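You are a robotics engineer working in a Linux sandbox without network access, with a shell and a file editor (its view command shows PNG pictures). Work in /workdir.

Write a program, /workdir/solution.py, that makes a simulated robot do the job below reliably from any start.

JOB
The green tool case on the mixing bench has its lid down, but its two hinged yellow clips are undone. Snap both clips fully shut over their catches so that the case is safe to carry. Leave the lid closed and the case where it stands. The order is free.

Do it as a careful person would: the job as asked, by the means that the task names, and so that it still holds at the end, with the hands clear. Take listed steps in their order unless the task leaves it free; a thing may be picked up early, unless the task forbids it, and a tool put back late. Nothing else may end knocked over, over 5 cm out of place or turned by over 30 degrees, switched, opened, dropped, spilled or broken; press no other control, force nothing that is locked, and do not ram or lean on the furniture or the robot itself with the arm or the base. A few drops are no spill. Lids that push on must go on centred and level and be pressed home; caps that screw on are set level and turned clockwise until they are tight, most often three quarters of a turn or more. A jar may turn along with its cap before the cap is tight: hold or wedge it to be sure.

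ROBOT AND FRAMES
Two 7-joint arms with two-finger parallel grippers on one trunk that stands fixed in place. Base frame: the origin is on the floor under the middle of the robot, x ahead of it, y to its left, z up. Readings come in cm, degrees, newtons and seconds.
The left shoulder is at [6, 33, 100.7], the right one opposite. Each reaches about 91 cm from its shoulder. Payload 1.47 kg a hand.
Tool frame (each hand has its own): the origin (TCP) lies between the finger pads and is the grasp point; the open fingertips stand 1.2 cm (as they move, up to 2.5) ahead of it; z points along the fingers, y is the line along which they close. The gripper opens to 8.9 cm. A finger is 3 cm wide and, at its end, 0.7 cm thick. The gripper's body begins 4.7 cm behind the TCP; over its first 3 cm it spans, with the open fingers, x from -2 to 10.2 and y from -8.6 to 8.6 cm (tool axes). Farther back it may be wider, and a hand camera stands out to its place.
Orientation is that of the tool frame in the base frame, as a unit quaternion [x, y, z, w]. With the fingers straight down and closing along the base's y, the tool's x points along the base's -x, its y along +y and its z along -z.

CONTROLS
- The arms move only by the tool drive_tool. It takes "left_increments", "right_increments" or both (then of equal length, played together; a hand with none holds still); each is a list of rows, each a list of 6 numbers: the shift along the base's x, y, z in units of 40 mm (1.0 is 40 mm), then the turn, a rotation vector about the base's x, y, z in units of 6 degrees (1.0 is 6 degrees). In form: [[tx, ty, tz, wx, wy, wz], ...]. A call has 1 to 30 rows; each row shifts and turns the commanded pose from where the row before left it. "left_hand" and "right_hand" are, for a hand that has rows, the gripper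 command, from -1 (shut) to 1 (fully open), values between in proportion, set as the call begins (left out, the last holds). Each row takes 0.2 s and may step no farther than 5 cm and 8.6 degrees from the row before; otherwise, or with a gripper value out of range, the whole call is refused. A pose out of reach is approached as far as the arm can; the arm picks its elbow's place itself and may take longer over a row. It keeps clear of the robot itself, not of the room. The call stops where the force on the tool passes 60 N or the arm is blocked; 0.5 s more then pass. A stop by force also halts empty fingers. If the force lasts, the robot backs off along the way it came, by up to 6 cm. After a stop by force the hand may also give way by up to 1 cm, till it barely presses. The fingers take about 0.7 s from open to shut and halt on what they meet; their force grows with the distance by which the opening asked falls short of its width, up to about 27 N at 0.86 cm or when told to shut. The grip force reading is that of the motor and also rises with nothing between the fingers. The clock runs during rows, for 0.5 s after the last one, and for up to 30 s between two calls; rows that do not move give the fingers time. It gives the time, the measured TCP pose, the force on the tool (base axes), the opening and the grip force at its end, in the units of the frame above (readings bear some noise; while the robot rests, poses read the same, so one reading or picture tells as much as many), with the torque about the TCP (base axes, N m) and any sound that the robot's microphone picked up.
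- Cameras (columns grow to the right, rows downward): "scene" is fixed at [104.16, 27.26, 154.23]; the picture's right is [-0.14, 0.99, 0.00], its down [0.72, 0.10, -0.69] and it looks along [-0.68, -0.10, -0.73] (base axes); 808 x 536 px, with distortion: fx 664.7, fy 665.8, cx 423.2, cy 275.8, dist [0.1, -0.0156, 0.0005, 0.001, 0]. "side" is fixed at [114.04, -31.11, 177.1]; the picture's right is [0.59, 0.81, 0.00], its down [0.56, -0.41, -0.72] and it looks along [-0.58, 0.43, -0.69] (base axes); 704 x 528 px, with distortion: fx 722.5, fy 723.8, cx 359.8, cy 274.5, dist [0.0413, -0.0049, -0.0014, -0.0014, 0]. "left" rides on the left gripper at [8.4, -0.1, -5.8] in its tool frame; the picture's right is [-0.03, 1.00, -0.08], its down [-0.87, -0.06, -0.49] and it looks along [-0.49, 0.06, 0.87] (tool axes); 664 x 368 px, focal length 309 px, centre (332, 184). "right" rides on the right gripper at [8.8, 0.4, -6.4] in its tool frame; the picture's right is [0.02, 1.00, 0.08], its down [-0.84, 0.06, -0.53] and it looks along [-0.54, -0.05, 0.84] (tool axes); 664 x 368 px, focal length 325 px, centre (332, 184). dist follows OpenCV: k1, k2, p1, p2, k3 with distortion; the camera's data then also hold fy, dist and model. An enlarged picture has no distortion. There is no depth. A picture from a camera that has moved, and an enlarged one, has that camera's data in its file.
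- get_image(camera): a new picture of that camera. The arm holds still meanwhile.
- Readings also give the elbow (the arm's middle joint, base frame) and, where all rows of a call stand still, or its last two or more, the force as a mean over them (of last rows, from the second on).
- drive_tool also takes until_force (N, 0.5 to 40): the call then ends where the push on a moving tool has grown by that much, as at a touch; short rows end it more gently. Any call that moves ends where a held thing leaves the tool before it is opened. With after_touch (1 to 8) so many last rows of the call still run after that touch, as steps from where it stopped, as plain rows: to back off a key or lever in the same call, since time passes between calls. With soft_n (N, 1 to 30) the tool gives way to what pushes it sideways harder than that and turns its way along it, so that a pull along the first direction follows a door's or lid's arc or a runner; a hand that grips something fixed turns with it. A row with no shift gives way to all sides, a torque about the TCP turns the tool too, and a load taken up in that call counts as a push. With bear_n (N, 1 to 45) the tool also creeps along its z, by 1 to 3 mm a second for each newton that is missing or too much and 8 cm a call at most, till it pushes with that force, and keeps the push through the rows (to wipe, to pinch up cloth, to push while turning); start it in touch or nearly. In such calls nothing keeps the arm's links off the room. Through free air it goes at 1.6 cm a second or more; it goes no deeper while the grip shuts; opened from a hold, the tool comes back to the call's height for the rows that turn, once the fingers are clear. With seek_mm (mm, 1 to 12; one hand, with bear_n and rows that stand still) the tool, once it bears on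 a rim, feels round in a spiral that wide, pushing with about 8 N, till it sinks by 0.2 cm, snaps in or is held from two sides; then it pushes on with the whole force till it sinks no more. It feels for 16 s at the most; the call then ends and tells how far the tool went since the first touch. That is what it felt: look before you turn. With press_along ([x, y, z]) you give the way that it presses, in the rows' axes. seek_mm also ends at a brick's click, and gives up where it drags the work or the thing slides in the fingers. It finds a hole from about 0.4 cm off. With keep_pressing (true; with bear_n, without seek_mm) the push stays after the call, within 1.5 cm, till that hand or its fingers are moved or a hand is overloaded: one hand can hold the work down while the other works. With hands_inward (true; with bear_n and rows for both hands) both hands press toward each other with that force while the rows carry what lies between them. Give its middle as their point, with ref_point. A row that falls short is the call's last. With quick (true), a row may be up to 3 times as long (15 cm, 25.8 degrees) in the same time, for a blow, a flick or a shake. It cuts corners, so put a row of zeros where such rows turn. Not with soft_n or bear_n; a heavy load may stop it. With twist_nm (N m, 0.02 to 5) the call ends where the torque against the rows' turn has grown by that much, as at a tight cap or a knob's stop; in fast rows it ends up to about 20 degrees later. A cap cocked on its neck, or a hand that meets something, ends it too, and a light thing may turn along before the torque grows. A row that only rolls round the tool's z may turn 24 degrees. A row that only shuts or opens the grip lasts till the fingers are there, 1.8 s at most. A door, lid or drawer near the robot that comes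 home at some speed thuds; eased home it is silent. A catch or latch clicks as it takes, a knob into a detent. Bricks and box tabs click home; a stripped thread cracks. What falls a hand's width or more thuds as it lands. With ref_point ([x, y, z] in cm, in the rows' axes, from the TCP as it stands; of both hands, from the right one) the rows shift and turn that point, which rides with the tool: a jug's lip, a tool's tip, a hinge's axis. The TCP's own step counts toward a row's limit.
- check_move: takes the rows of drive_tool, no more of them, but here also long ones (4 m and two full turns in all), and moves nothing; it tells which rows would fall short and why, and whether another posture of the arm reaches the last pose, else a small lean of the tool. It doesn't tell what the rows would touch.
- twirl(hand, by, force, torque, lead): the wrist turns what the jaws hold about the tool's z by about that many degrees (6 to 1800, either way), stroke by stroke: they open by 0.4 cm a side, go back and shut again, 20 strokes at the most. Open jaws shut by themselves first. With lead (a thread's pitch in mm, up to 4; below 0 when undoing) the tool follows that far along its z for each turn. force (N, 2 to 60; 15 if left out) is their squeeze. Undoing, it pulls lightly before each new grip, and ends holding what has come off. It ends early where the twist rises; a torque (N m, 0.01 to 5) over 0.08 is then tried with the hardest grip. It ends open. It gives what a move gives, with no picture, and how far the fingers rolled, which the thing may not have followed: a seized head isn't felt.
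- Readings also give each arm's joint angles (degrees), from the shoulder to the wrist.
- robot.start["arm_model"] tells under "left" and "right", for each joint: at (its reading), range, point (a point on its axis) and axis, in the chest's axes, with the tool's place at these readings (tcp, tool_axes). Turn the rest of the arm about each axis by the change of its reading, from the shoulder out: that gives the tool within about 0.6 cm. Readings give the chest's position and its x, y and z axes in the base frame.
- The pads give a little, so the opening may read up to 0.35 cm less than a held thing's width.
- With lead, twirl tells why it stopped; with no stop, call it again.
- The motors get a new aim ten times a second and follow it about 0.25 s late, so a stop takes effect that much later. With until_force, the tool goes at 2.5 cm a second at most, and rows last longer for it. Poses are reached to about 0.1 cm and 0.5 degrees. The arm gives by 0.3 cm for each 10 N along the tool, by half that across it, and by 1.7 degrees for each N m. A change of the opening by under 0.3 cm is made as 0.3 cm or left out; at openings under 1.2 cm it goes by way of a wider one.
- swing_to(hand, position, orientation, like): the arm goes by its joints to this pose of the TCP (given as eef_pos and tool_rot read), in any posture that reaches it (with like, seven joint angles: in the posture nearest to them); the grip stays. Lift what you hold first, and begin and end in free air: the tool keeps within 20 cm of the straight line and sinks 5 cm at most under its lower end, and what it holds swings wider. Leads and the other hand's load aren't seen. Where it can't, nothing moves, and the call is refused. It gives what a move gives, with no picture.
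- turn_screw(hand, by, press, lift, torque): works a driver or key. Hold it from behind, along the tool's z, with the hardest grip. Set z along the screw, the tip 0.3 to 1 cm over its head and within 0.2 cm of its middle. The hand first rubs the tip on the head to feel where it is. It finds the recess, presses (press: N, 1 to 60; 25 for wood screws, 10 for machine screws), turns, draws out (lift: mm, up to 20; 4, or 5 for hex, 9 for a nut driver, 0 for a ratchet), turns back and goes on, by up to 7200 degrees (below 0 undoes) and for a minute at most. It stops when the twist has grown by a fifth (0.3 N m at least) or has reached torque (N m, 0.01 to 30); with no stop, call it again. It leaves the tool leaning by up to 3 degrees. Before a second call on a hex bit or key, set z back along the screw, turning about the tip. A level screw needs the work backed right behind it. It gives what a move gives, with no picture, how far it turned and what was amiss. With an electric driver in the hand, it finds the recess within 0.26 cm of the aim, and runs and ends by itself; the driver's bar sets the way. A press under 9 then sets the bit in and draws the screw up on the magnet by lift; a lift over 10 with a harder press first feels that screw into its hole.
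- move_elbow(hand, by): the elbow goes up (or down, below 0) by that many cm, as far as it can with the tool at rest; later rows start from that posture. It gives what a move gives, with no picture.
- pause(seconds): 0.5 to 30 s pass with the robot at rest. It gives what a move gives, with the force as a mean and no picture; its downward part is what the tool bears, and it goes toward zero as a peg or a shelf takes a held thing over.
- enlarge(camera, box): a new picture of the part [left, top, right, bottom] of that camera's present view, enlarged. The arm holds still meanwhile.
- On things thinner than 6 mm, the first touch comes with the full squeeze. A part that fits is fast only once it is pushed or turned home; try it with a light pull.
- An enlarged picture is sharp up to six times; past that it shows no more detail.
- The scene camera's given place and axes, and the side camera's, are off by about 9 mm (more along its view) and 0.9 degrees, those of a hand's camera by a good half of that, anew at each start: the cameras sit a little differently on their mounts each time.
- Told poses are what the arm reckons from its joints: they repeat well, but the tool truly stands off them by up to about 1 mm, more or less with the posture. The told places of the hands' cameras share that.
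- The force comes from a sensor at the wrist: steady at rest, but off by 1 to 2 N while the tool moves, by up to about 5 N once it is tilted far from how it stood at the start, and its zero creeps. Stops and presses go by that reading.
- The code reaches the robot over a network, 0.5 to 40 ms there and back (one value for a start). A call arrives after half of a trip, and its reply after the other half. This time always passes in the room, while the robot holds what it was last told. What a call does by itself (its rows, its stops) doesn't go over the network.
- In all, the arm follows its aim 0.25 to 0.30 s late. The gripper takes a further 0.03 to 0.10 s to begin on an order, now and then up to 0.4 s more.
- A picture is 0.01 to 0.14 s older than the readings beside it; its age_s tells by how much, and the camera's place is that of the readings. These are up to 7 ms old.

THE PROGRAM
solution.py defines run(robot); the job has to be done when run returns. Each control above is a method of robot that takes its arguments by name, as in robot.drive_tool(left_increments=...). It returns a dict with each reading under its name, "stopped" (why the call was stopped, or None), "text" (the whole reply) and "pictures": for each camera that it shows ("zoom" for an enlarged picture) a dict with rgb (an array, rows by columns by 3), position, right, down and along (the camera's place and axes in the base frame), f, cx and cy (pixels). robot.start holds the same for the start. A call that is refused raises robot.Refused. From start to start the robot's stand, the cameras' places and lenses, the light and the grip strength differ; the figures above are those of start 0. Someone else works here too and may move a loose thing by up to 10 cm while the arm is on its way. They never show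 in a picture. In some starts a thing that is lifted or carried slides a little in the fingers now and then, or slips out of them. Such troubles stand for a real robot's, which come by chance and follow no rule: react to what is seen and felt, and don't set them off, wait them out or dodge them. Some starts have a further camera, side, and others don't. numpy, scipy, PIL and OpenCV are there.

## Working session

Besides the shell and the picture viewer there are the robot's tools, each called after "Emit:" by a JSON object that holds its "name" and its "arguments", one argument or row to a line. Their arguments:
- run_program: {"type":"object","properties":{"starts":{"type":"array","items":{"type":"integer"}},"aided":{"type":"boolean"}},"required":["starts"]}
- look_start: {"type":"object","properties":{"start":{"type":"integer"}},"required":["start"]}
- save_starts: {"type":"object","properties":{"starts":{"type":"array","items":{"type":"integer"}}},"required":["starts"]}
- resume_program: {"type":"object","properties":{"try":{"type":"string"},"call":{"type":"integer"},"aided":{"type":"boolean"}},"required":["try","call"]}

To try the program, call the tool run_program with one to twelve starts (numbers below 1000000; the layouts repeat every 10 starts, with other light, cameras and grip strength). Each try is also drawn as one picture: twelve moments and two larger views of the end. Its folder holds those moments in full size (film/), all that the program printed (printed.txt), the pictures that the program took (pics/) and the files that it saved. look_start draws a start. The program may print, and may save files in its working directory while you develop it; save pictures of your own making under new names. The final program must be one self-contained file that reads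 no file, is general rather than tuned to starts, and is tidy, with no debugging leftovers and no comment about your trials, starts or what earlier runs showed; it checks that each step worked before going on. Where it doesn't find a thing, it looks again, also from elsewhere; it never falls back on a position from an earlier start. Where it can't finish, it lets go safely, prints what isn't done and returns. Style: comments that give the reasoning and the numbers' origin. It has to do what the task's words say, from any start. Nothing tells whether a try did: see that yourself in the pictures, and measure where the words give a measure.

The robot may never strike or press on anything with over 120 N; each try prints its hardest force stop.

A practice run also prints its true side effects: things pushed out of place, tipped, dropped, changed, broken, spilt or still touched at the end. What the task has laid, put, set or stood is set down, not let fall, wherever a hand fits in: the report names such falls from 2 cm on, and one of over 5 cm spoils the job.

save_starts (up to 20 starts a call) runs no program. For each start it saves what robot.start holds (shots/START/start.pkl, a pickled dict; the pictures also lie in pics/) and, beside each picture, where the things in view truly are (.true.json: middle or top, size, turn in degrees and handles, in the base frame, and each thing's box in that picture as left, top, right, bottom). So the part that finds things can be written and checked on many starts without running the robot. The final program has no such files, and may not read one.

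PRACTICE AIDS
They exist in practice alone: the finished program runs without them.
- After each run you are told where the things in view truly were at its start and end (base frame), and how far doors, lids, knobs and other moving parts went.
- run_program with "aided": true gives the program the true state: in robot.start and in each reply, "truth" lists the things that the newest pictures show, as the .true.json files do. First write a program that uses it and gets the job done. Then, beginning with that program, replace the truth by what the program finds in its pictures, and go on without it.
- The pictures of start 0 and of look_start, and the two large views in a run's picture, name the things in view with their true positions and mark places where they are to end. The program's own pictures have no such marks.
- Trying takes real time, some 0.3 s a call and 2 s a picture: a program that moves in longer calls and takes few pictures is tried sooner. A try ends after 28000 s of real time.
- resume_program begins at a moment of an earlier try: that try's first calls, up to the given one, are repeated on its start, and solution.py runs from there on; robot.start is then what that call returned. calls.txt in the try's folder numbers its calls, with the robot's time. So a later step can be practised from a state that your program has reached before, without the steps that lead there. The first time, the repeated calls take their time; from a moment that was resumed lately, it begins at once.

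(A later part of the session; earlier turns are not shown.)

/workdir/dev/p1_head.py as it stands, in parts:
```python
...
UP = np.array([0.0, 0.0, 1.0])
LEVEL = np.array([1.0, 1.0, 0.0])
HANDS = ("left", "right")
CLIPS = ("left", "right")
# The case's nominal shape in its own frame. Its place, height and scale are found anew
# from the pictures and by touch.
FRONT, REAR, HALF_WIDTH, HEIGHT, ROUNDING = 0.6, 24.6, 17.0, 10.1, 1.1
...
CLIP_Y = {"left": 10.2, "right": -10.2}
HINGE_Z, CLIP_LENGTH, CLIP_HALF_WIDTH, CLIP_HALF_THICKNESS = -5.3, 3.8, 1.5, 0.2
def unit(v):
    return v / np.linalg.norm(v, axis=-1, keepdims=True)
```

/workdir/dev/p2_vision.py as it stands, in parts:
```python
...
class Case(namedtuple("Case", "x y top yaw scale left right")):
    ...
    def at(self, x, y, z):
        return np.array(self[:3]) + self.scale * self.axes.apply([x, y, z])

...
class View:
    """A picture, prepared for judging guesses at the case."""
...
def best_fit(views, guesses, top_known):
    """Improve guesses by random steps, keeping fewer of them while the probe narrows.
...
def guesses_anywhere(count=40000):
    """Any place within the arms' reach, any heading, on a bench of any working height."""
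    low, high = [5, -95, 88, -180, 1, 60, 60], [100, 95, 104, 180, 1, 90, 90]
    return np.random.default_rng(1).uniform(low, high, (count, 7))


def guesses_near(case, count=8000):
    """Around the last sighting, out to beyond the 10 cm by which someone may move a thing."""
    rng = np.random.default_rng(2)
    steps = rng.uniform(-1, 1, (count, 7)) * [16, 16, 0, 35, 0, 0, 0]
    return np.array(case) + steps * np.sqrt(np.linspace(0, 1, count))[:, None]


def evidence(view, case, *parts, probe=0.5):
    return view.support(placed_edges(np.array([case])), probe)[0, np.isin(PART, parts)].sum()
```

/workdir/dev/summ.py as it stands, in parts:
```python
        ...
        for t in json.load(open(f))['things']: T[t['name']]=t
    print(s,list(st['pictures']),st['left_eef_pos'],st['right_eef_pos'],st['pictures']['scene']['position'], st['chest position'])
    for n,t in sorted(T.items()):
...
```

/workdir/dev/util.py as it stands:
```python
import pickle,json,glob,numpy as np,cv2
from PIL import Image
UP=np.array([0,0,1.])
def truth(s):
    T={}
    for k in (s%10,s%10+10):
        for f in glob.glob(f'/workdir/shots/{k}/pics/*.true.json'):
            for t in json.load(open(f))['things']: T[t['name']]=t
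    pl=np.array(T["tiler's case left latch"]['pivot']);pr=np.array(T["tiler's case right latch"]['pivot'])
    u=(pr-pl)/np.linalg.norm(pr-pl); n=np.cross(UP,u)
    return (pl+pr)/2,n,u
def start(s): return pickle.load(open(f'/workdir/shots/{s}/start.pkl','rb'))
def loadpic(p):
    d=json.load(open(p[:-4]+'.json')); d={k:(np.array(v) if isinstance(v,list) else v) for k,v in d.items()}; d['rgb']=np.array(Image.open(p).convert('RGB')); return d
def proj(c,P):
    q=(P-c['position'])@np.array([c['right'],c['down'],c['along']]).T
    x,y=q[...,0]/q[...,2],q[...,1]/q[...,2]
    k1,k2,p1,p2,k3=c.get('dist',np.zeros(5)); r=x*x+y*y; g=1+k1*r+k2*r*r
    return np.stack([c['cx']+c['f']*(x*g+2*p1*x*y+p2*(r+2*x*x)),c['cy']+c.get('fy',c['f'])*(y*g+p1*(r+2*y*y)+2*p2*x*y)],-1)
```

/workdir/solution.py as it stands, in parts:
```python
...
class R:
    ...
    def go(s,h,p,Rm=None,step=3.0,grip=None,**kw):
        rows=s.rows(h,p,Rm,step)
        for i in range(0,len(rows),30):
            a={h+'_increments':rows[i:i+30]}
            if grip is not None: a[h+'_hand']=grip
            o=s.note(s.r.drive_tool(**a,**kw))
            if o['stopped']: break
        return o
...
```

```bash
cd /workdir/dev; cat > p3_arms.py <<'E'


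# ------------------------------------------------------------------ moving the arms

class Trouble(Exception):
    """A step didn't work out."""


class Pose(namedtuple("Pose", "position rotation")):
    @classmethod
    def putting(cls, tool_point, place, rotation):
        return cls(place - rotation.apply(tool_point), rotation)

    def point(self, tool_point):
        return self.position + self.rotation.apply(tool_point)

    def shifted(self, shift):
        return Pose(self.position + shift, self.rotation)

    def way_to(self, other):
        turn = other.rotation * self.rotation.inv()
        return np.r_[other.position - self.position, turn.as_rotvec(degrees=True)]


def pointing(heading, dip):
    """Fingers along that heading and so far below level, with the camera on the upper side."""
    return Rotation.from_euler("ZYZ", [heading, 90 + dip, 180], degrees=True)


def increments(ways):
    """Rows in cm and degrees for each hand, in drive_tool's units of 4 cm and 6 degrees."""
    return {f"{hand}_increments": (np.array(rows) / [4, 4, 4, 6, 6, 6]).tolist()
            for hand, rows in ways.items()}


class Arms:
    """The robot with its newest readings. A leg is a dict of the pose each hand is to reach."""

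    def __init__(self, robot):
        self.robot = robot
        self.reading = dict(robot.start)
        self.clicks = 0
        chest, axes = np.array(robot.start["chest position"]), np.array(robot.start["chest axes"])
        self.shoulder = {hand: chest + robot.start["arm_model"][hand]["point"][1] @ axes
                         for hand in HANDS}
        # Ahead of each shoulder, far from the other arm and well above what stands on a bench.
        self.rest = {hand: Pose(self.shoulder[hand] + [38, 0, 20], pointing(0, 80))
                     for hand in HANDS}

    def pose(self, hand):
        return Pose(np.array(self.reading[f"{hand}_eef_pos"]),
                    Rotation.from_quat(self.reading[f"{hand}_tool_rot"]))

    def force(self, hand):
        return np.array(self.reading[f"{hand}_wrist_force"])

    def look(self, *cameras):
        return [View(self.robot.get_image(camera=name)["pictures"][name]) for name in cameras]

    def drive(self, ways, **options):
        """Play the rows; tells whether something stopped them."""
        reply = self.robot.drive_tool(**increments(ways), **options)
        self.reading.update(reply)
        self.clicks += "click" in str(reply.get("heard"))
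        return bool(reply["stopped"])

    def stand_still(self, **options):
        self.drive({hand: np.zeros((5, 6)) for hand in HANDS}, **options)

    def can_reach(self, *legs):
        ways = {}
        for hand in legs[0]:
            poses = [self.pose(hand)]
            for leg in legs:
                poses.append(leg.get(hand, poses[-1]))
            ways[hand] = [a.way_to(b) for a, b in zip(poses, poses[1:])]
        return "every row is in reach" in self.robot.check_move(**increments(ways))["text"]

    def travel(self, leg, step, **options):
        """Go straight to the leg's poses; tells whether something stopped the hands."""
        ways = {hand: self.pose(hand).way_to(pose) for hand, pose in leg.items()}
        count = 1 + int(max(max(np.linalg.norm(way[:3]) / step, np.linalg.norm(way[3:]) / 6)
                            for way in ways.values()))
        for done in range(0, count, 30):
            rows = {hand: [way / count] * min(30, count - done) for hand, way in ways.items()}
            if self.drive(rows, **options):
                return True
        for hand, pose in leg.items():
            miss = self.pose(hand).way_to(pose)
            if np.linalg.norm(miss[:3]) > 0.8 or np.linalg.norm(miss[3:]) > 4:
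                raise Trouble(f"the {hand} hand fell short")
        return False

    def move(self, *legs, step=3.0):
        for leg in legs:
            if self.travel(leg, step):
                raise Trouble("a hand met something on its way")

    def feel(self, hand, pose, force, step=0.25):
        """Creep toward the pose; tells whether the hand touched something."""
        return self.travel({hand: pose}, step, until_force=force)

    def get_ready(self):
        """Shut the fingers and turn the cameras outward, elbows up and roll joints centred."""
        self.stand_still(left_hand=-1, right_hand=-1)
        self.move({hand: self.pose(hand).shifted(6 * UP) for hand in HANDS})  # a swing may sink 5 cm
        for hand, pose in self.rest.items():
            self.reading.update(self.robot.swing_to(
                hand=hand, position=pose.position.tolist(),
                orientation=pose.rotation.as_quat().tolist(), like=[0, -20, 0, 100, 0, 90, 0]))

    def withdraw(self):
        """Straight up to the height of rest, and from there home."""
        self.move({hand: self.pose(hand).shifted(UP * (rest.position - self.pose(hand).position))
                   for hand, rest in self.rest.items()}, self.rest)
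E
cat > p4_job.py <<'E'


# ------------------------------------------------------------------ finding the case

# Points of the shut fingers in the tool's frame: they are 3 cm wide, 1.4 cm thick together,
# and end 2.43 cm ahead of the TCP.
UPPER_TIP, LOWER_TIP = np.array([1.5, 0, 2.43]), np.array([-1.5, 0, 2.43])
FINGER_THICKNESS = 0.7
# Where to look in turn if the first pictures don't lead to the case.
SEARCH_PLACES = ([60, 0, 96], [50, -45, 96], [50, 45, 96], [20, -75, 96], [20, 75, 96])


def convincing(views, case):
    """Whether some picture shows a clip and a good stretch of the lid's rim where they should be."""
    return (max(evidence(view, case, "box") for view in views) > 8
            and max(evidence(view, case, *CLIPS) for view in views) > 5)


def look_down_on(arms, place):
    """Bring the nearer hand's camera over the place; gives that hand and its picture."""
    hand = min(HANDS, key=lambda h: np.linalg.norm(place - arms.shoulder[h]))
    x, y, _ = place - arms.shoulder[hand]
    # Steeper when near, which keeps the wrist off the shoulder.
    rotation = pointing(np.degrees(np.arctan2(y, x)), np.interp(np.hypot(x, y), [27, 65], [90, 45]))
    # This tool point is 36 cm from the camera, amid the part of its picture that the fingers leave free.
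    arms.move({**arms.rest, hand: Pose.putting([-5, 0, 27], place, rotation)})
    return hand, arms.look(hand)


def touch_lid(arms, hand, case):
    """The height of the lid's top. A close picture gives it to within some 2 cm."""
    onto = Pose.putting(LOWER_TIP, case.at(6, 0, 0), arms.pose(hand).rotation)
    arms.move({hand: onto.shifted(5 * UP)})
    if not arms.feel(hand, onto.shifted(-4 * UP), 4):
        raise Trouble("the lid isn't where it was seen")
    return arms.pose(hand).point(LOWER_TIP)[2]


def find_case(arms):
    views = [View(picture) for picture in arms.robot.start["pictures"].values()]
    for place in (None, *SEARCH_PLACES):
        try:
            if place:
                views = look_down_on(arms, place)[1] + arms.look("scene")
            case = best_fit(views, guesses_anywhere(), top_known=False)
            hand, close = look_down_on(arms, case.at(6, 0, 0))
            views = close + arms.look("scene")
            case = best_fit(views, np.vstack([guesses_near(case), guesses_anywhere()]), top_known=False)
            if convincing(close, case):
                case = case._replace(top=touch_lid(arms, hand, case))
                arms.withdraw()
                return best_fit(close, guesses_near(case), top_known=True)
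        except Trouble as trouble:
            print(f"Looking again: {trouble}.")
            arms.withdraw()
    raise Trouble("the case is nowhere to be seen")


# ------------------------------------------------------------------ choosing how to stand

# How a hand comes at its spot on the case: y along the case, the fingers' yaw from the case's
# inward direction, and their slope below level as seen along the hinges.
Stance = namedtuple("Stance", "hand y yaw slope")

# The way of the upper fingertip edge, out from and above the hinge: in under the open clip, up
# past its middle, and in near its top, where it has the most leverage.
LIFT_PATH = ((5.8, 1.5), (5.5, -1.4), (3.0, -1.4), (2.4, 0.8), (1.9, 2.6), (1.4, 3.2), (0.1, 3.2))
# The fingers' underside lies on the lid's rear edge 1.5 cm from their end.
HOOK = LOWER_TIP - [0, 0, 1.5]


def dip(stance):
    return np.degrees(np.arctan(np.tan(np.radians(stance.slope)) * np.cos(np.radians(stance.yaw))))


def leading_side(stance):
    """From the middle of the shut fingers to the side that their yaw turns toward the rear."""
    return np.array([0, FINGER_THICKNESS * np.clip(stance.yaw / 30, -1, 1), 0])


def lifting_pose(case, stance, out, up):
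    return Pose.putting(UPPER_TIP + leading_side(stance), case.at(-out, stance.y, HINGE_Z + up),
                        pointing(case.yaw + stance.yaw, dip(stance)))


def hooking_pose(case, stance, gap):
    return Pose.putting(HOOK - leading_side(stance), case.at(REAR + gap, stance.y, 0),
                        pointing(case.yaw + stance.yaw, dip(stance)))


def hovering(pose):
    """Drawn back from that pose so far that its camera sees where the fingers will go."""
    return Pose(pose.point([4, 0, -12]), pose.rotation)


def flange(pose):
    return pose.point([0, 0, -24.7])


def strain(arms, hand, pose):
    """0 for an easy pose, rising as the arm has to stretch out or to fold up.

    By the arm model the wrist lies 7.6 cm beside the flange and at most 64.9 cm from the shoulder.
    """
    reach = flange(pose) - arms.shoulder[hand]
    x, y, z = pose.rotation.apply(reach, inverse=True)
    stretch = np.hypot(np.hypot(x, y) - 7.6, z)
    if stretch > 64:
        return np.inf
    return (max(0, stretch - 54) / 3) ** 2 + (max(0, 32 - np.hypot(*reach[:2])) / 4) ** 2


def lifting_stances(arms, case, clip):
    """Cost and stance, best first. Under 30 degrees of dip the hand would near the bench."""
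    stances = [Stance(hand, CLIP_Y[clip], yaw, slope)
               for hand, yaw, slope in product(HANDS, range(-45, 46, 15), (35, 42, 50, 58))]
    return sorted((strain(arms, s.hand, lifting_pose(case, s, *LIFT_PATH[-1]))
                   + strain(arms, s.hand, hovering(lifting_pose(case, s, 2, 1)))
                   + (s.yaw / 30) ** 2 + ((s.slope - 50) / 15) ** 2, s)
                  for s in stances if dip(s) >= 30)


def hooking_stances(arms, case, clip):
    """Cost and stance, best first. Under 35 degrees of dip the hand would near the lid."""
    stances = [Stance(*values) for values in
               product(HANDS, range(-14, 15, 4), range(-60, 61, 20), (45, 54, 62, 70, 78))]
    return sorted((strain(arms, s.hand, hooking_pose(case, s, 1)) + ((s.y - CLIP_Y[clip]) / 5) ** 2
                   + (s.yaw / 40) ** 2 + ((s.slope - 62) / 12) ** 2, s)
                  for s in stances if dip(s) >= 35 and abs(s.y - CLIP_Y[clip]) < 13)


def crowding(arms, poses):
    """0 while the arms, seen from above, keep well apart."""
    along = np.linspace(0, 1, 8)[:, None]
    first, second = (LEVEL * (arms.shoulder[hand] * (1 - along) + flange(pose) * along)
                     for hand, pose in poses.items())
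    return (max(0, 26 - np.linalg.norm(first[:, None] - second, axis=-1).min()) / 4) ** 2


def hover_leg(case, pusher, holder):
    leg = {pusher.hand: hovering(lifting_pose(case, pusher, 2, 1))}
    if holder:
        leg[holder.hand] = hovering(hooking_pose(case, holder, 1))
    return leg


def choose_stances(arms, case, clip, barred):
    """The best pusher and holder that the arms can take up together."""
    lifts, hooks = lifting_stances(arms, case, clip), hooking_stances(arms, case, clip)
    pairs = []
    for hand in HANDS:
        for (lift_cost, pusher), (hook_cost, holder) in product(
                [(cost, s) for cost, s in lifts if s.hand == hand][:8],
                [(cost, s) for cost, s in hooks if s.hand != hand and s.y not in barred][:16]):
            leg = {pusher.hand: lifting_pose(case, pusher, *LIFT_PATH[-1]),
                   holder.hand: hooking_pose(case, holder, 1)}
            pairs.append((lift_cost + hook_cost + crowding(arms, leg), pusher, holder, leg))
    for cost, pusher, holder, leg in sorted(pairs)[:40]:
        under = {pusher.hand: lifting_pose(case, pusher, *LIFT_PATH[2])}
        if np.isfinite(cost) and arms.can_reach(hover_leg(case, pusher, holder), under, leg):
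            return pusher, holder
    raise Trouble("it is out of reach")


# ------------------------------------------------------------------ shutting a clip

def look_again(arms, case, hands):
    views = arms.look(*hands)
    seen = best_fit(views, guesses_near(case), top_known=True)
    if not convincing(views, seen):
        raise Trouble("the case isn't where it was")
    return seen


def hook_rear_edge(arms, case, holder):
    """Let the fingers down behind the lid and draw them against it; false if there is no room."""
    behind = hooking_pose(case, holder, 1)
    arms.move({holder.hand: behind.shifted(4.5 * UP)})
    if arms.feel(holder.hand, behind, 2.5):
        return False
    arms.feel(holder.hand, hooking_pose(case, holder, -0.4), 2, step=0.1)
    return True


def raise_clip(arms, case, pusher):
    first, *free, last = (lifting_pose(case, pusher, *spot) for spot in LIFT_PATH)
    arms.move({pusher.hand: first})
    for pose in free:
        if arms.feel(pusher.hand, pose, 4, step=0.4):  # the clip itself swings under 1 N
            raise Trouble("the fingers met something under the clip")
    arms.feel(pusher.hand, last, 2, step=0.1)


def squeeze(arms, case, pusher, holder, clicks, zero):
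    """Press the clip and the rear edge toward each other, a little harder with each step."""
    spots = {pusher.hand: UPPER_TIP + leading_side(pusher), holder.hand: HOOK - leading_side(holder)}

    def contacts():
        return np.array([arms.pose(hand).point(spot) for hand, spot in spots.items()])

    start = contacts()
    line = unit(LEVEL * (start[1] - start[0]))
    toward = np.array([line, -line])
    aims = toward - np.outer([0, 0.4], UP)
    given = np.zeros((2, 6))
    try:
        for _ in range(40):
            pushes = np.array([zero[hand] - arms.force(hand) for hand in spots])
            load = (pushes * toward).sum() / 2
            moved = contacts() - start
            closed = (moved * toward).sum() / 2
            drift = moved - closed * toward
            clicked = arms.clicks > clicks
            if not clicked and np.linalg.norm(pushes, axis=1).max() > 52:
                raise Trouble("it doesn't click")
            if closed > 1.3 or np.linalg.norm(drift, axis=1).max() > 1.5:
                raise Trouble("a hand slipped")
            steps = np.pad(np.clip(0.025 * ((load + 5) * aims - pushes) - 0.5 * drift, -0.3, 0.3),
                           ((0, 0), (0, 3)))
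            given += steps
            if arms.drive({hand: [step, 0 * step, 0 * step] for hand, step in zip(spots, steps)}):
                given[:] = 0
                raise Trouble("an arm gave out")
            if clicked and load > 6:
                return
        raise Trouble("it doesn't click")
    finally:
        arms.drive({hand: [-way / 8] * 8 for hand, way in zip(spots, given)})
        arms.move({pusher.hand: arms.pose(pusher.hand).shifted(-2.5 * case.inward),
                   holder.hand: arms.pose(holder.hand).shifted(4 * UP + 0.5 * case.inward)}, step=1)


def shut_clip(arms, case, clip, barred):
    pusher, holder = choose_stances(arms, case, clip, barred)
    arms.move(hover_leg(case, pusher, holder))
    case = look_again(arms, case, HANDS)
    arms.stand_still()
    clicks, zero = arms.clicks, {hand: arms.force(hand) for hand in HANDS}
    if not hook_rear_edge(arms, case, holder):
        barred.add(holder.y)
        raise Trouble("something stands close behind the case")
    raise_clip(arms, case, pusher)
    squeeze(arms, case, pusher, holder, clicks, zero)
    arms.move(hover_leg(case, pusher, holder))
    case = look_again(arms, case, HANDS)
    if getattr(case, clip) > 20:
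        raise Trouble("it doesn't stand upright")
    return case


def run(robot):
    arms = Arms(robot)
    arms.get_ready()
    case = find_case(arms)
    barred = set()
    for clip in CLIPS:
        for _ in range(3):
            try:
                case = shut_clip(arms, case, clip, barred)
                break
            except Trouble as trouble:
                print(f"The {clip} clip: {trouble}.")
            finally:
                arms.withdraw()
E
cat > tail.py <<'E'


# ---- development logging
import pickle, sys, time
LOG = []
class _Proxy:
    def __init__(s, r): s._r = r; s.start = r.start; s.Refused = r.Refused
    def __getattr__(s, name):
        fn = getattr(s._r, name)
        def call(**kw):
            fr = sys._getframe(1); st = []
            while fr and fr.f_code.co_name != 'run': st.append(fr.f_code.co_name); fr = fr.f_back
            o = fn(**kw)
            LOG.append(dict(kind=name, stack=st, kw=kw, out={k: v for k, v in o.items() if k != 'pictures'}))
            return o
        return call
def _spy(name):
    fn = globals()[name]
    def w(*a, **k):
        r = fn(*a, **k)
        LOG.append(dict(kind=name, out=[tuple(x) if isinstance(x, tuple) else x for x in r] if isinstance(r, tuple) else r))
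        return r
    globals()[name] = w
for _n in ('best_fit', 'choose_stances', 'touch_lid'): _spy(_n)
_run = run
def run(robot):
    LOG.append(dict(kind='start', stack=[], out={k: v for k, v in robot.start.items() if k != 'pictures'}))
    try: _run(_Proxy(robot))
    finally: pickle.dump(LOG, open('log.pkl', 'wb'))
E
cat > build.sh <<'E'
cd /workdir/dev; cat p1_head.py p2_vision.py p3_arms.py p4_job.py > sol.py; cp sol.py ../solution.py; [ "$1" = final ] || cat tail.py >> ../solution.py; python3 -c "import sol"
E
python3 - <<'E'
import re
s=open('/workdir/dev/p3_arms.py').read()
s=s.replace('''        """Straight up to the height of rest, and from there home."""
        self.move({hand: self.pose(hand).shifted(UP * (rest.position - self.pose(hand).position))
                   for hand, rest in self.rest.items()}, self.rest)
''','''        """Draw low fingers back the way they point and up, clear of the case; then go to rest."""
        low = {hand: self.pose(hand) for hand in HANDS
               if self.pose(hand).position[2] < self.rest[hand].position[2] - 10}
        if low:
            self.move({hand: Pose(pose.point([0, 0, -6]) + 6 * UP, pose.rotation)
                       for hand, pose in low.items()}, step=1.5)
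        self.move(self.rest)
''')
open('/workdir/dev/p3_arms.py','w').write(s)
E
sh build.sh
cat > rep.py <<'E'
import sys,pickle,re
from util import *
f=lambda v,k=1:' '.join('%.*f'%(k,x) for x in np.ravel(v))
def load(d):
    s=int(re.search(r'start(\d+)',d).group(1)); return s,pickle.load(open(d+'/log.pkl','rb'))
def frame(T):
    pl=np.array(T["tiler's case left latch"]['pivot']);pr=np.array(T["tiler's case right latch"]['pivot'])
    u=(pl-pr)/np.linalg.norm(pr-pl); n=np.cross(u,UP); return (pl+pr)/2+5.3*UP,np.array([n,u,UP])
if __name__=='__main__':
  want=sys.argv[1].split(',')
  for d in sys.argv[2:]:
    s,L=load(d); o,n,u=truth(s); O,M=o+5.3*UP,np.array([n,-u,UP]); T={}
    for e in L:
        if isinstance(e['out'],dict):
            for t in e['out'].get('truth') or []:
                if 'latch' in t['name']: O[2]=t['pivot'][2]+5.3
    print('==',d); k=0
    for e in L:
        r=e['out']
        if 'kw' in e: k+=1
        if isinstance(r,dict):
            for t in r.get('truth') or []: T[t['name']]=t
        ang=[T.get(f"tiler's case {c} latch",{}).get('now') for c in('left','right')]
        if e['kind']=='best_fit' and 'fit' in want:
            try: O2,M2=frame(T)
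            except KeyError: O2,M2=O,M
            print(k,'fit',f(M2@(np.array(r[:3])-O2),2),'yaw %.1f sc %.3f ang %.0f %.0f'%((r[3]-np.degrees(np.arctan2(M2[0,1],M2[0,0]))+180)%360-180,r[4],r[5],r[6]),ang)
        elif e['kind']=='choose_stances' and 'plan' in want: print(k,'plan',r)
        elif e['kind']=='check_move' and 'check' in want: print(k,r['text'][:200])
        elif 'kw' in e and 'clock' in r and (set(want)&set(e['stack']) or 'all' in want or ('stop' in want and (r.get('stopped') or r.get('heard')))) and e['kind']!='get_image':
            from scipy.spatial.transform import Rotation as R
            print(k,[x for x in e['stack'] if x not in('drive','travel','w')][:2][-1][:8],*[h[0].upper()+' F '+f(M@r[h+'_wrist_force'],0)+' @ '+f(M@(r[h+'_eef_pos']+R.from_quat(r[h+'_tool_rot']).apply([1.5,0,2.43])-O)) for h in('left','right') if h+'_eef_pos' in r],'|',*ang,r.get('heard',''),(r.get('stopped') or '')[28:62])
E
```

```text
(no output)
```

Emit:
{"name": "run_program", "arguments": {
  "starts": [4,0,9],
  "aided": true
}}

```text
start 4: the program ran to its end; ended at 178 s after 106 calls; force stops 0; side effects: none; picture: runs/010_start4/film.png
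truly, at the start (base frame, cm): tiler's case left latch middle [51.3, 4.8, 91.7], turned to 80.0 degrees (shut 0.0, open 80.0); tiler's case right latch middle [58.1, -14.5, 91.7], turned to 80.0 degrees (shut 0.0, open 80.0); mixing scale tare button middle [45.8, 32.6, 88.5], slid to -0.0 (shut 0.0, open 0.2); mixing scale middle [53.5, 39.4, 87.5], turned -81.0 degrees; tiler's case lid middle [68.0, -0.2, 96.1], turned to -0.0 degrees (shut 0.0, open 105.0); tiler's case middle [68.2, -0.1, 90.0], turned -71.0 degrees
truly, at the end (base frame, cm): tiler's case left latch middle [52.9, 5.3, 93.2], turned to 0.0 degrees (shut 0.0, open 80.0); tiler's case right latch middle [59.7, -14.0, 93.2], turned to 6.7 degrees (shut 0.0, open 80.0); mixing scale tare button middle [45.8, 32.6, 88.5], slid to -0.0 (shut 0.0, open 0.2); mixing scale middle [53.5, 39.4, 87.5], turned -81.0 degrees
truly, parts that move: tiler's case left latch turns from 0 (shut) to 80 (open) degrees: 80 at the start, -0 to 80 on the way, 0 at the end; tiler's case right latch turns from 0 (shut) to 80 (open) degrees: 80 at the start, 4.4 to 80 on the way, 6.7 at the end; mixing scale tare button slides from 0 (shut) to 2 (open) mm: -0 at the start, -0 to -0 on the way, -0 at the end; tiler's case lid turns from 0 (shut) to 105 (open) degrees: -0 at the start, -0 to -0 on the way, -0 at the end
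The right clip: an arm gave out.
The right clip: the case isn't where it was.
The right clip: the case isn't where it was.

start 0: the program crashed; ended at 18 s after 6 calls; force stops 0; side effects: none; picture: runs/010_start0/film.png
truly, at the start (base frame, cm): tiler's case left latch middle [55.6, 23.4, 91.1], turned to 80.0 degrees (shut 0.0, open 80.0); tiler's case right latch middle [75.3, 18.0, 91.1], turned to 80.0 degrees (shut 0.0, open 80.0); mixing scale tare button middle [41.3, 54.1, 87.9], slid to -0.0 (shut 0.0, open 0.2); tiler's case lid middle [69.2, 34.4, 95.5], turned to -0.0 degrees (shut 0.0, open 105.0); mixing scale middle [40.0, 64.2, 86.9], turned -25.0 degrees; tiler's case middle [69.3, 34.6, 89.4], turned -15.0 degrees
truly, at the end (base frame, cm): tiler's case left latch middle [55.6, 23.4, 91.1], turned to 80.0 degrees (shut 0.0, open 80.0); tiler's case right latch middle [75.3, 18.0, 91.1], turned to 80.0 degrees (shut 0.0, open 80.0); tiler's case lid middle [69.2, 34.4, 95.5], turned to -0.0 degrees (shut 0.0, open 105.0); mixing scale tare button middle [41.3, 54.1, 87.9], slid to -0.0 (shut 0.0, open 0.2); tiler's case middle [69.3, 34.6, 89.4], turned -15.0 degrees
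truly, parts that move: tiler's case left latch turns from 0 (shut) to 80 (open) degrees: 80 at the start, 80 to 80 on the way, 80 at the end; tiler's case right latch turns from 0 (shut) to 80 (open) degrees: 80 at the start, 80 to 80 on the way, 80 at the end; mixing scale tare button slides from 0 (shut) to 2 (open) mm: -0 at the start, -0 to -0 on the way, -0 at the end; tiler's case lid turns from 0 (shut) to 105 (open) degrees: -0 at the start, -0 to -0 on the way, -0 at the end
Looking again: a hand met something on its way.
Traceback (most recent call last):
  File "solution.py", line 357, in find_case
    hand, close = look_down_on(arms, case.at(6, 0, 0))
                  ~~~~~~~~~~~~^^^^^^^^^^^^^^^^^^^^^^^^
  File "solution.py", line 337, in look_down_on
    arms.move({**arms.rest, hand: Pose.putting([-5, 0, 27], place, rotation)})
    ~~~~~~~~~^^^^^^^^^^^^^^^^^^^^^^^^^^^^^^^^^^^^^^^^^^^^^^^^^^^^^^^^^^^^^^^^^
  File "solution.py", line 289, in move
    raise Trouble("a hand met something on its way")
<run_path>.Trouble: a hand met something on its way

During handling of the above exception, another exception occurred:

Traceback (most recent call last):
  File "solution.py", line 603, in run
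    try: _run(_Proxy(robot))
         ~~~~^^^^^^^^^^^^^^^
  File "solution.py", line 565, in run
    case = find_case(arms)
  File "solution.py", line 366, in find_case
    arms.withdraw()
    ~~~~~~~~~~~~~^^
  File "solution.py", line 311, in withdraw
    self.move(self.rest)
    ~~~~~~~~~^^^^^^^^^^^
  File "solution.py", line 289, in move
    raise Trouble("a hand met something on its way")
<run_path>.Trouble: a hand met something on its way

start 9: the program ran to its end; ended at 162 s after 81 calls; force stops 0; side effects: none; picture: runs/010_start9/film.png
truly, at the start (base frame, cm): tiler's case left latch middle [42.5, -28.0, 90.3], turned to 80.0 degrees (shut 0.0, open 80.0); tiler's case right latch middle [33.0, -46.1, 90.3], turned to 80.0 degrees (shut 0.0, open 80.0); tiler's case lid middle [50.3, -43.7, 94.6], turned to -0.0 degrees (shut 0.0, open 105.0); tiler's case middle [50.4, -43.8, 88.6], turned -118.0 degrees; mixing scale tare button middle [60.0, -19.4, 87.1], slid to -0.0 (shut 0.0, open 0.2); paint pot middle [62.9, -66.4, 90.7], turned -80.0 degrees; mixing scale middle [69.3, -15.2, 86.1], turned -98.0 degrees; primer pot middle [75.0, -51.7, 90.2], turned -29.0 degrees
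truly, at the end (base frame, cm): tiler's case left latch middle [44.1, -28.9, 91.8], turned to 0.0 degrees (shut 0.0, open 80.0); tiler's case right latch middle [34.5, -46.9, 91.8], turned to 0.0 degrees (shut 0.0, open 80.0); tiler's case lid middle [50.2, -43.7, 94.6], turned to -0.0 degrees (shut 0.0, open 105.0); tiler's case middle [50.4, -43.8, 88.6], turned -118.0 degrees; mixing scale tare button middle [60.0, -19.4, 87.1], slid to -0.0 (shut 0.0, open 0.2)
truly, parts that move: tiler's case left latch turns from 0 (shut) to 80 (open) degrees: 80 at the start, -0 to 80 on the way, 0 at the end; tiler's case right latch turns from 0 (shut) to 80 (open) degrees: 80 at the start, -0 to 80 on the way, 0 at the end; tiler's case lid turns from 0 (shut) to 105 (open) degrees: -0 at the start, -0 to -0 on the way, -0 at the end; mixing scale tare button slides from 0 (shut) to 2 (open) mm: -0 at the start, -0 to -0 on the way, -0 at the end
The right clip: something stands close behind the case.
```

```bash
cd /workdir/dev; python3 rep.py fit,plan,check,squeeze,stop ../runs/010_start4;  python3 rep.py fit,plan,check,stop ../runs/010_start9; python3 - <<'E'
import pickle
L=pickle.load(open('/workdir/runs/010_start0/log.pkl','rb'))
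for e in L:
    r=e['out']
    if isinstance(r,dict): print(e['kind'],r.get('stopped'),r.get('left_joint angles'),r.get('right_joint angles'),r.get('left_eef_pos'),r.get('right_eef_pos'))
    else: print(r)
E
```

```text
== ../runs/010_start4
4 fit -0.18 -1.04 -0.56 yaw -1.9 sc 1.000 ang 91 76 [80.0, 80.0]
7 fit -0.60 -2.00 1.60 yaw -1.1 sc 1.000 ang 90 87 [80.0, 80.0]
10 fit -0.52 -1.95 1.62 yaw -1.5 sc 1.000 ang 85 79 [80.0, 80.0]
13 fit 0.57 0.16 0.43 yaw 0.7 sc 1.000 ang 77 71 [80.0, 80.0]
15 touch_li L F -0 1 -0 @ 2.4 38.6 21.9 R F 0 -0 1 @ 8.8 0.5 1.9 | 80.0 80.0  d): the force on the tool changed 
17 fit 0.69 0.17 -0.09 yaw 0.9 sc 1.013 ang 78 72 [80.0, 80.0]
18 every row is in reach
18 plan [('right', 10.2, 15, 50), ('left', 10, -20, 54)]
21 fit 0.76 0.40 -0.09 yaw 1.5 sc 0.997 ang 75 85 [80.0, 80.0]
32 raise_cl L F 0 0 0 @ 27.9 10.4 0.6 R F -1 0 0 @ -0.7 10.9 -2.2 | 6.6 80.0  ): the force on the tool changed b
33 shut_cli L F 2 1 2 @ 27.8 10.4 0.6 R F -3 -1 1 @ -0.7 10.9 -2.2 | 6.5 80.0  
34 shut_cli L F 4 -0 1 @ 27.9 10.4 0.6 R F -6 -1 2 @ -0.6 10.8 -2.2 | 6.2 80.0  
35 shut_cli L F 7 -1 2 @ 27.8 10.4 0.6 R F -9 -2 2 @ -0.6 10.8 -2.2 | 6.0 80.0  
36 shut_cli L F 10 -1 2 @ 27.8 10.5 0.6 R F -12 -2 3 @ -0.6 10.8 -2.2 | 5.8 80.0  
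37 shut_cli L F 13 -2 3 @ 27.8 10.5 0.6 R F -13 -1 2 @ -0.6 10.9 -2.2 | 5.7 80.0  
38 shut_cli L F 14 -1 3 @ 27.8 10.5 0.6 R F -15 -1 2 @ -0.6 10.9 -2.2 | 5.6 80.0  
39 shut_cli L F 16 -2 4 @ 27.8 10.5 0.7 R F -16 -1 2 @ -0.6 10.9 -2.2 | 5.5 80.0  
40 shut_cli L F 17 -0 6 @ 27.8 10.5 0.7 R F -19 -2 3 @ -0.5 10.9 -2.2 | 5.1 80.0  
41 shut_cli L F 20 -1 5 @ 27.8 10.5 0.7 R F -22 -2 3 @ -0.5 10.9 -2.2 | 4.9 80.0  
42 shut_cli L F 23 -1 7 @ 27.8 10.5 0.7 R F -23 -1 2 @ -0.5 10.9 -2.2 | 4.9 80.0  
43 shut_cli L F 26 -2 7 @ 27.8 10.5 0.7 R F -25 -1 3 @ -0.5 10.9 -2.1 | 4.7 80.0  
44 shut_cli L F 29 -2 7 @ 27.8 10.5 0.7 R F -27 -2 2 @ -0.5 10.9 -2.1 | 4.5 80.0  
45 shut_cli L F 29 -1 9 @ 27.8 10.5 0.7 R F -30 -1 3 @ -0.5 10.9 -2.2 | 4.2 80.0  
46 shut_cli L F 31 -1 10 @ 27.8 10.5 0.7 R F -31 -1 2 @ -0.5 10.9 -2.1 | 4.2 80.0  
47 shut_cli L F 34 -1 10 @ 27.8 10.5 0.7 R F -31 -1 2 @ -0.5 10.9 -2.1 | 4.1 80.0  
48 shut_cli L F 34 -0 11 @ 27.8 10.6 0.7 R F -31 -1 2 @ -0.3 10.9 -2.1 | -0.0 80.0 click 
49 shut_cli L F 37 -1 12 @ 27.8 10.6 0.7 R F -33 -1 3 @ -0.3 10.9 -2.1 | -0.0 80.0  
50 shut_cli L F 0 1 -0 @ 27.9 10.3 0.5 R F -0 -0 0 @ -0.7 10.9 -2.2 | 0.0 80.0  
51 squeeze L F -0 1 -0 @ 28.4 10.4 4.6 R F -0 -0 0 @ -3.2 10.8 -2.2 | 0.0 80.0  
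54 fit 0.78 0.51 -0.09 yaw -0.1 sc 0.988 ang 1 72 [0.0, 80.0]
57 every row is in reach
57 plan [('right', -10.2, 0, 50), ('left', -2, -40, 45)]
60 fit 0.01 0.28 -0.09 yaw -2.1 sc 1.017 ang -1 46 [0.0, 80.0]
71 raise_cl L F 1 1 0 @ 27.2 -4.1 1.4 R F -1 -0 0 @ -0.6 -10.0 -2.2 | 0.0 6.7  d): the force on the tool changed 
72 shut_cli L F 1 2 1 @ 27.2 -4.1 1.4 R F -5 -0 2 @ -0.6 -10.0 -2.2 | 0.0 6.4  
73 shut_cli L F 4 1 1 @ 27.1 -4.1 1.4 R F -8 -1 2 @ -0.6 -10.0 -2.2 | 0.0 6.2  
74 shut_cli L F 6 1 2 @ 27.1 -4.1 1.4 R F -7 -1 1 @ -0.6 -10.0 -2.2 | 0.0 6.2  
75 shut_cli L F 8 2 2 @ 27.2 -4.0 1.4 R F -10 -2 2 @ -0.5 -10.0 -2.2 | 0.0 6.0  
76 shut_cli L F 10 1 2 @ 27.2 -4.0 1.4 R F -12 -3 3 @ -0.5 -10.0 -2.2 | 0.0 5.9  
77 shut_cli L F 11 4 3 @ 27.2 -4.0 1.4 R F -13 -4 2 @ -0.5 -10.0 -2.2 | 0.0 5.8  
78 shut_cli L F 14 3 3 @ 27.2 -3.9 1.4 R F -14 -4 2 @ -0.4 -10.0 -2.2 | 0.0 5.7  
79 shut_cli L F 14 5 4 @ 27.2 -3.9 1.4 R F -16 -4 3 @ -0.4 -10.0 -2.2 | 0.0 5.6  
80 shut_cli L F 16 4 5 @ 27.2 -3.9 1.4 R F -14 -5 1 @ -0.4 -10.0 -2.2 | 0.0 5.6  
81 shut_cli L F 16 6 6 @ 27.2 -3.9 1.4 R F -19 -5 3 @ -0.4 -10.0 -2.2 | 0.0 5.3  
82 shut_cli L F 19 7 6 @ 27.2 -3.9 1.5 R F -20 -6 2 @ -0.4 -10.0 -2.2 | 0.0 5.2  
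83 shut_cli L F 22 6 7 @ 27.2 -3.9 1.5 R F -21 -6 2 @ -0.4 -10.0 -2.2 | 0.0 5.1  
84 shut_cli L F 22 7 7 @ 27.2 -3.9 1.5 R F -23 -6 3 @ -0.4 -10.0 -2.2 | 0.0 5.0  
85 shut_cli L F 24 7 7 @ 27.2 -3.9 1.5 R F -25 -7 2 @ -0.4 -10.0 -2.2 | 0.0 4.9  
86 shut_cli L F 27 7 8 @ 27.2 -3.9 1.5 R F -27 -8 3 @ -0.4 -10.0 -2.2 | 0.0 4.7  
87 shut_cli L F 27 9 10 @ 27.2 -3.9 1.5 R F -26 -8 1 @ -0.4 -10.0 -2.2 | 0.0 4.7  
88 shut_cli L F 30 9 9 @ 27.2 -3.9 1.5 R F -28 -9 2 @ -0.4 -10.0 -2.2 | 0.0 4.6  
89 shut_cli L F 30 11 10 @ 27.2 -3.9 1.5 R F -31 -10 3 @ -0.4 -10.0 -2.2 | 0.0 4.4  
90 shut_cli L F 3 0 1 @ 27.2 -3.9 1.6 R F -6 -0 1 @ -0.5 -10.0 -2.2 | 0.0 6.4  : the arm was blocked; the command
91 shut_cli L F 3 -0 1 @ 27.2 -3.9 1.6 R F -5 -0 1 @ -0.5 -10.0 -2.2 | 0.0 6.3  
92 squeeze L F -0 1 -1 @ 27.7 -3.9 5.5 R F 0 0 0 @ -2.8 -9.9 -2.2 | 0.0 6.7  
95 every row is in reach
95 plan [('right', -10.2, 0, 50), ('left', -2, -40, 45)]
98 fit 0.37 0.03 -0.09 yaw -0.2 sc 0.995 ang -2 -0 [0.0, 6.7]
101 every row is in reach
101 plan [('right', -10.2, 0, 50), ('left', -2, -40, 45)]
104 fit 0.38 -0.11 -0.09 yaw -0.0 sc 0.993 ang -2 0 [0.0, 6.7]
== ../runs/010_start9
4 fit -0.59 -0.03 -0.64 yaw -0.2 sc 1.000 ang 62 74 [80.0, 80.0]
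7 fit -0.38 0.28 -1.09 yaw 0.5 sc 1.000 ang 72 73 [80.0, 80.0]
9 touch_li L F -0 0 0 @ -27.5 65.7 23.3 R F -0 -0 0 @ 8.5 1.2 0.8 | 80.0 80.0  d): the force on the tool changed 
11 fit 0.09 0.10 0.02 yaw 0.3 sc 0.991 ang 82 82 [80.0, 80.0]
12 every row is in reach
12 plan [('left', 10.2, -15, 42), ('right', 6, 20, 62)]
15 fit 0.33 -0.36 0.02 yaw 0.1 sc 1.028 ang 89 93 [80.0, 80.0]
26 raise_cl L F -0 0 -0 @ -0.7 9.8 -2.2 R F -0 -0 0 @ 28.5 6.5 0.2 | 6.4 80.0  : the force on the tool changed by
33 shut_cli L F -10 3 2 @ -0.3 9.8 -2.1 R F 10 -0 0 @ 28.0 6.5 0.1 | 0.3 80.0 click 
39 fit -0.03 -0.31 0.02 yaw 0.4 sc 1.013 ang -2 85 [0.0, 80.0]
42 every row is in reach
42 plan [('left', -10.2, -45, 42), ('right', -14, 20, 62)]
45 fit -0.51 0.62 0.02 yaw 0.1 sc 1.059 ang 20 63 [0.0, 80.0]
48 hook_rea L F 0 0 -0 @ -8.0 -5.5 5.4 R F -1 -0 1 @ 30.1 -13.3 1.7 | 0.0 80.0  d): the force on the tool changed 
51 every row is in reach
51 plan [('left', -10.2, -45, 42), ('right', -10, 40, 62)]
54 fit -0.05 0.09 0.02 yaw -0.5 sc 1.017 ang 63 76 [0.0, 80.0]
58 hook_rea L F 0 0 0 @ -8.0 -5.5 5.5 R F -0 -0 0 @ 27.6 -8.6 0.5 | 0.0 80.0  d): the force on the tool changed 
65 raise_cl L F -1 0 -0 @ -0.9 -10.7 -2.1 R F 1 -0 0 @ 27.6 -8.6 0.5 | 0.0 6.3  ): the force on the tool changed b
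73 shut_cli L F -10 1 1 @ -0.4 -10.7 -2.1 R F 17 -0 4 @ 27.4 -8.6 0.5 | 0.0 0.4 click 
79 fit -0.08 0.11 0.02 yaw 0.6 sc 1.025 ang 6 -2 [0.0, 0.0]
start None [-61.0, -38.6, 33.3, 117.8, 20.2, 95.6, 148.2] [147.7, -54.2, -63.1, 98.7, -48.7, 105.8, -98.6] [37.56, 37.91, 112.23] [39.06, -3.13, 109.4]
drive_tool None [-61.0, -38.7, 33.2, 117.8, 20.2, 95.6, 148.2] [147.7, -54.2, -63.1, 98.7, -48.7, 105.8, -98.6] [37.55, 37.93, 112.25] [39.06, -3.1, 109.41]
drive_tool None [-62.0, -34.1, 32.1, 105.0, 17.9, 104.0, 150.0] [151.2, -47.6, -62.9, 86.7, -45.2, 111.8, -102.1] [37.53, 37.92, 118.28] [39.08, -3.18, 115.42]
swing_to None [-1.6, -21.7, 1.0, 101.2, 0.6, 90.7, -0.6] [151.2, -47.6, -62.9, 86.8, -45.2, 111.8, -102.1] [43.99, 33.06, 120.7] [39.06, -3.17, 115.39]
swing_to stopped (right hand): the arm was blocked; the commanded pose is now the measured one [-1.6, -21.7, 1.1, 101.2, 0.6, 90.7, -0.5] [126.5, -44.4, -51.9, 89.4, -38.4, 108.6, -84.5] [44.0, 32.97, 120.68] [40.89, -11.95, 121.02]
[np.float64(66.04804318678535), np.float64(21.715107728948002), np.float64(95.86965535167444), np.float64(73.87515547053974), np.float64(1.0), np.float64(78.7652508908985), np.float64(71.93820273285806)]
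drive_tool stopped in row 5 (right hand): the arm was blocked (forearm on something outside); the commanded pose is now the measured one [-1.4, -22.7, 1.2, 103.4, 0.9, 86.2, -0.4] [121.8, -47.1, -50.0, 93.4, -38.9, 108.0, -68.8] [45.09, 32.58, 120.59] [41.22, -14.34, 119.81]
drive_tool stopped in row 5 (right hand): the arm was blocked (forearm on something outside); the commanded pose is now the measured one [-1.4, -23.0, 1.2, 103.7, 0.9, 86.3, -0.5] [118.5, -50.7, -47.7, 96.0, -41.0, 109.0, -50.9] [44.88, 32.65, 120.53] [41.65, -17.05, 119.39]
```

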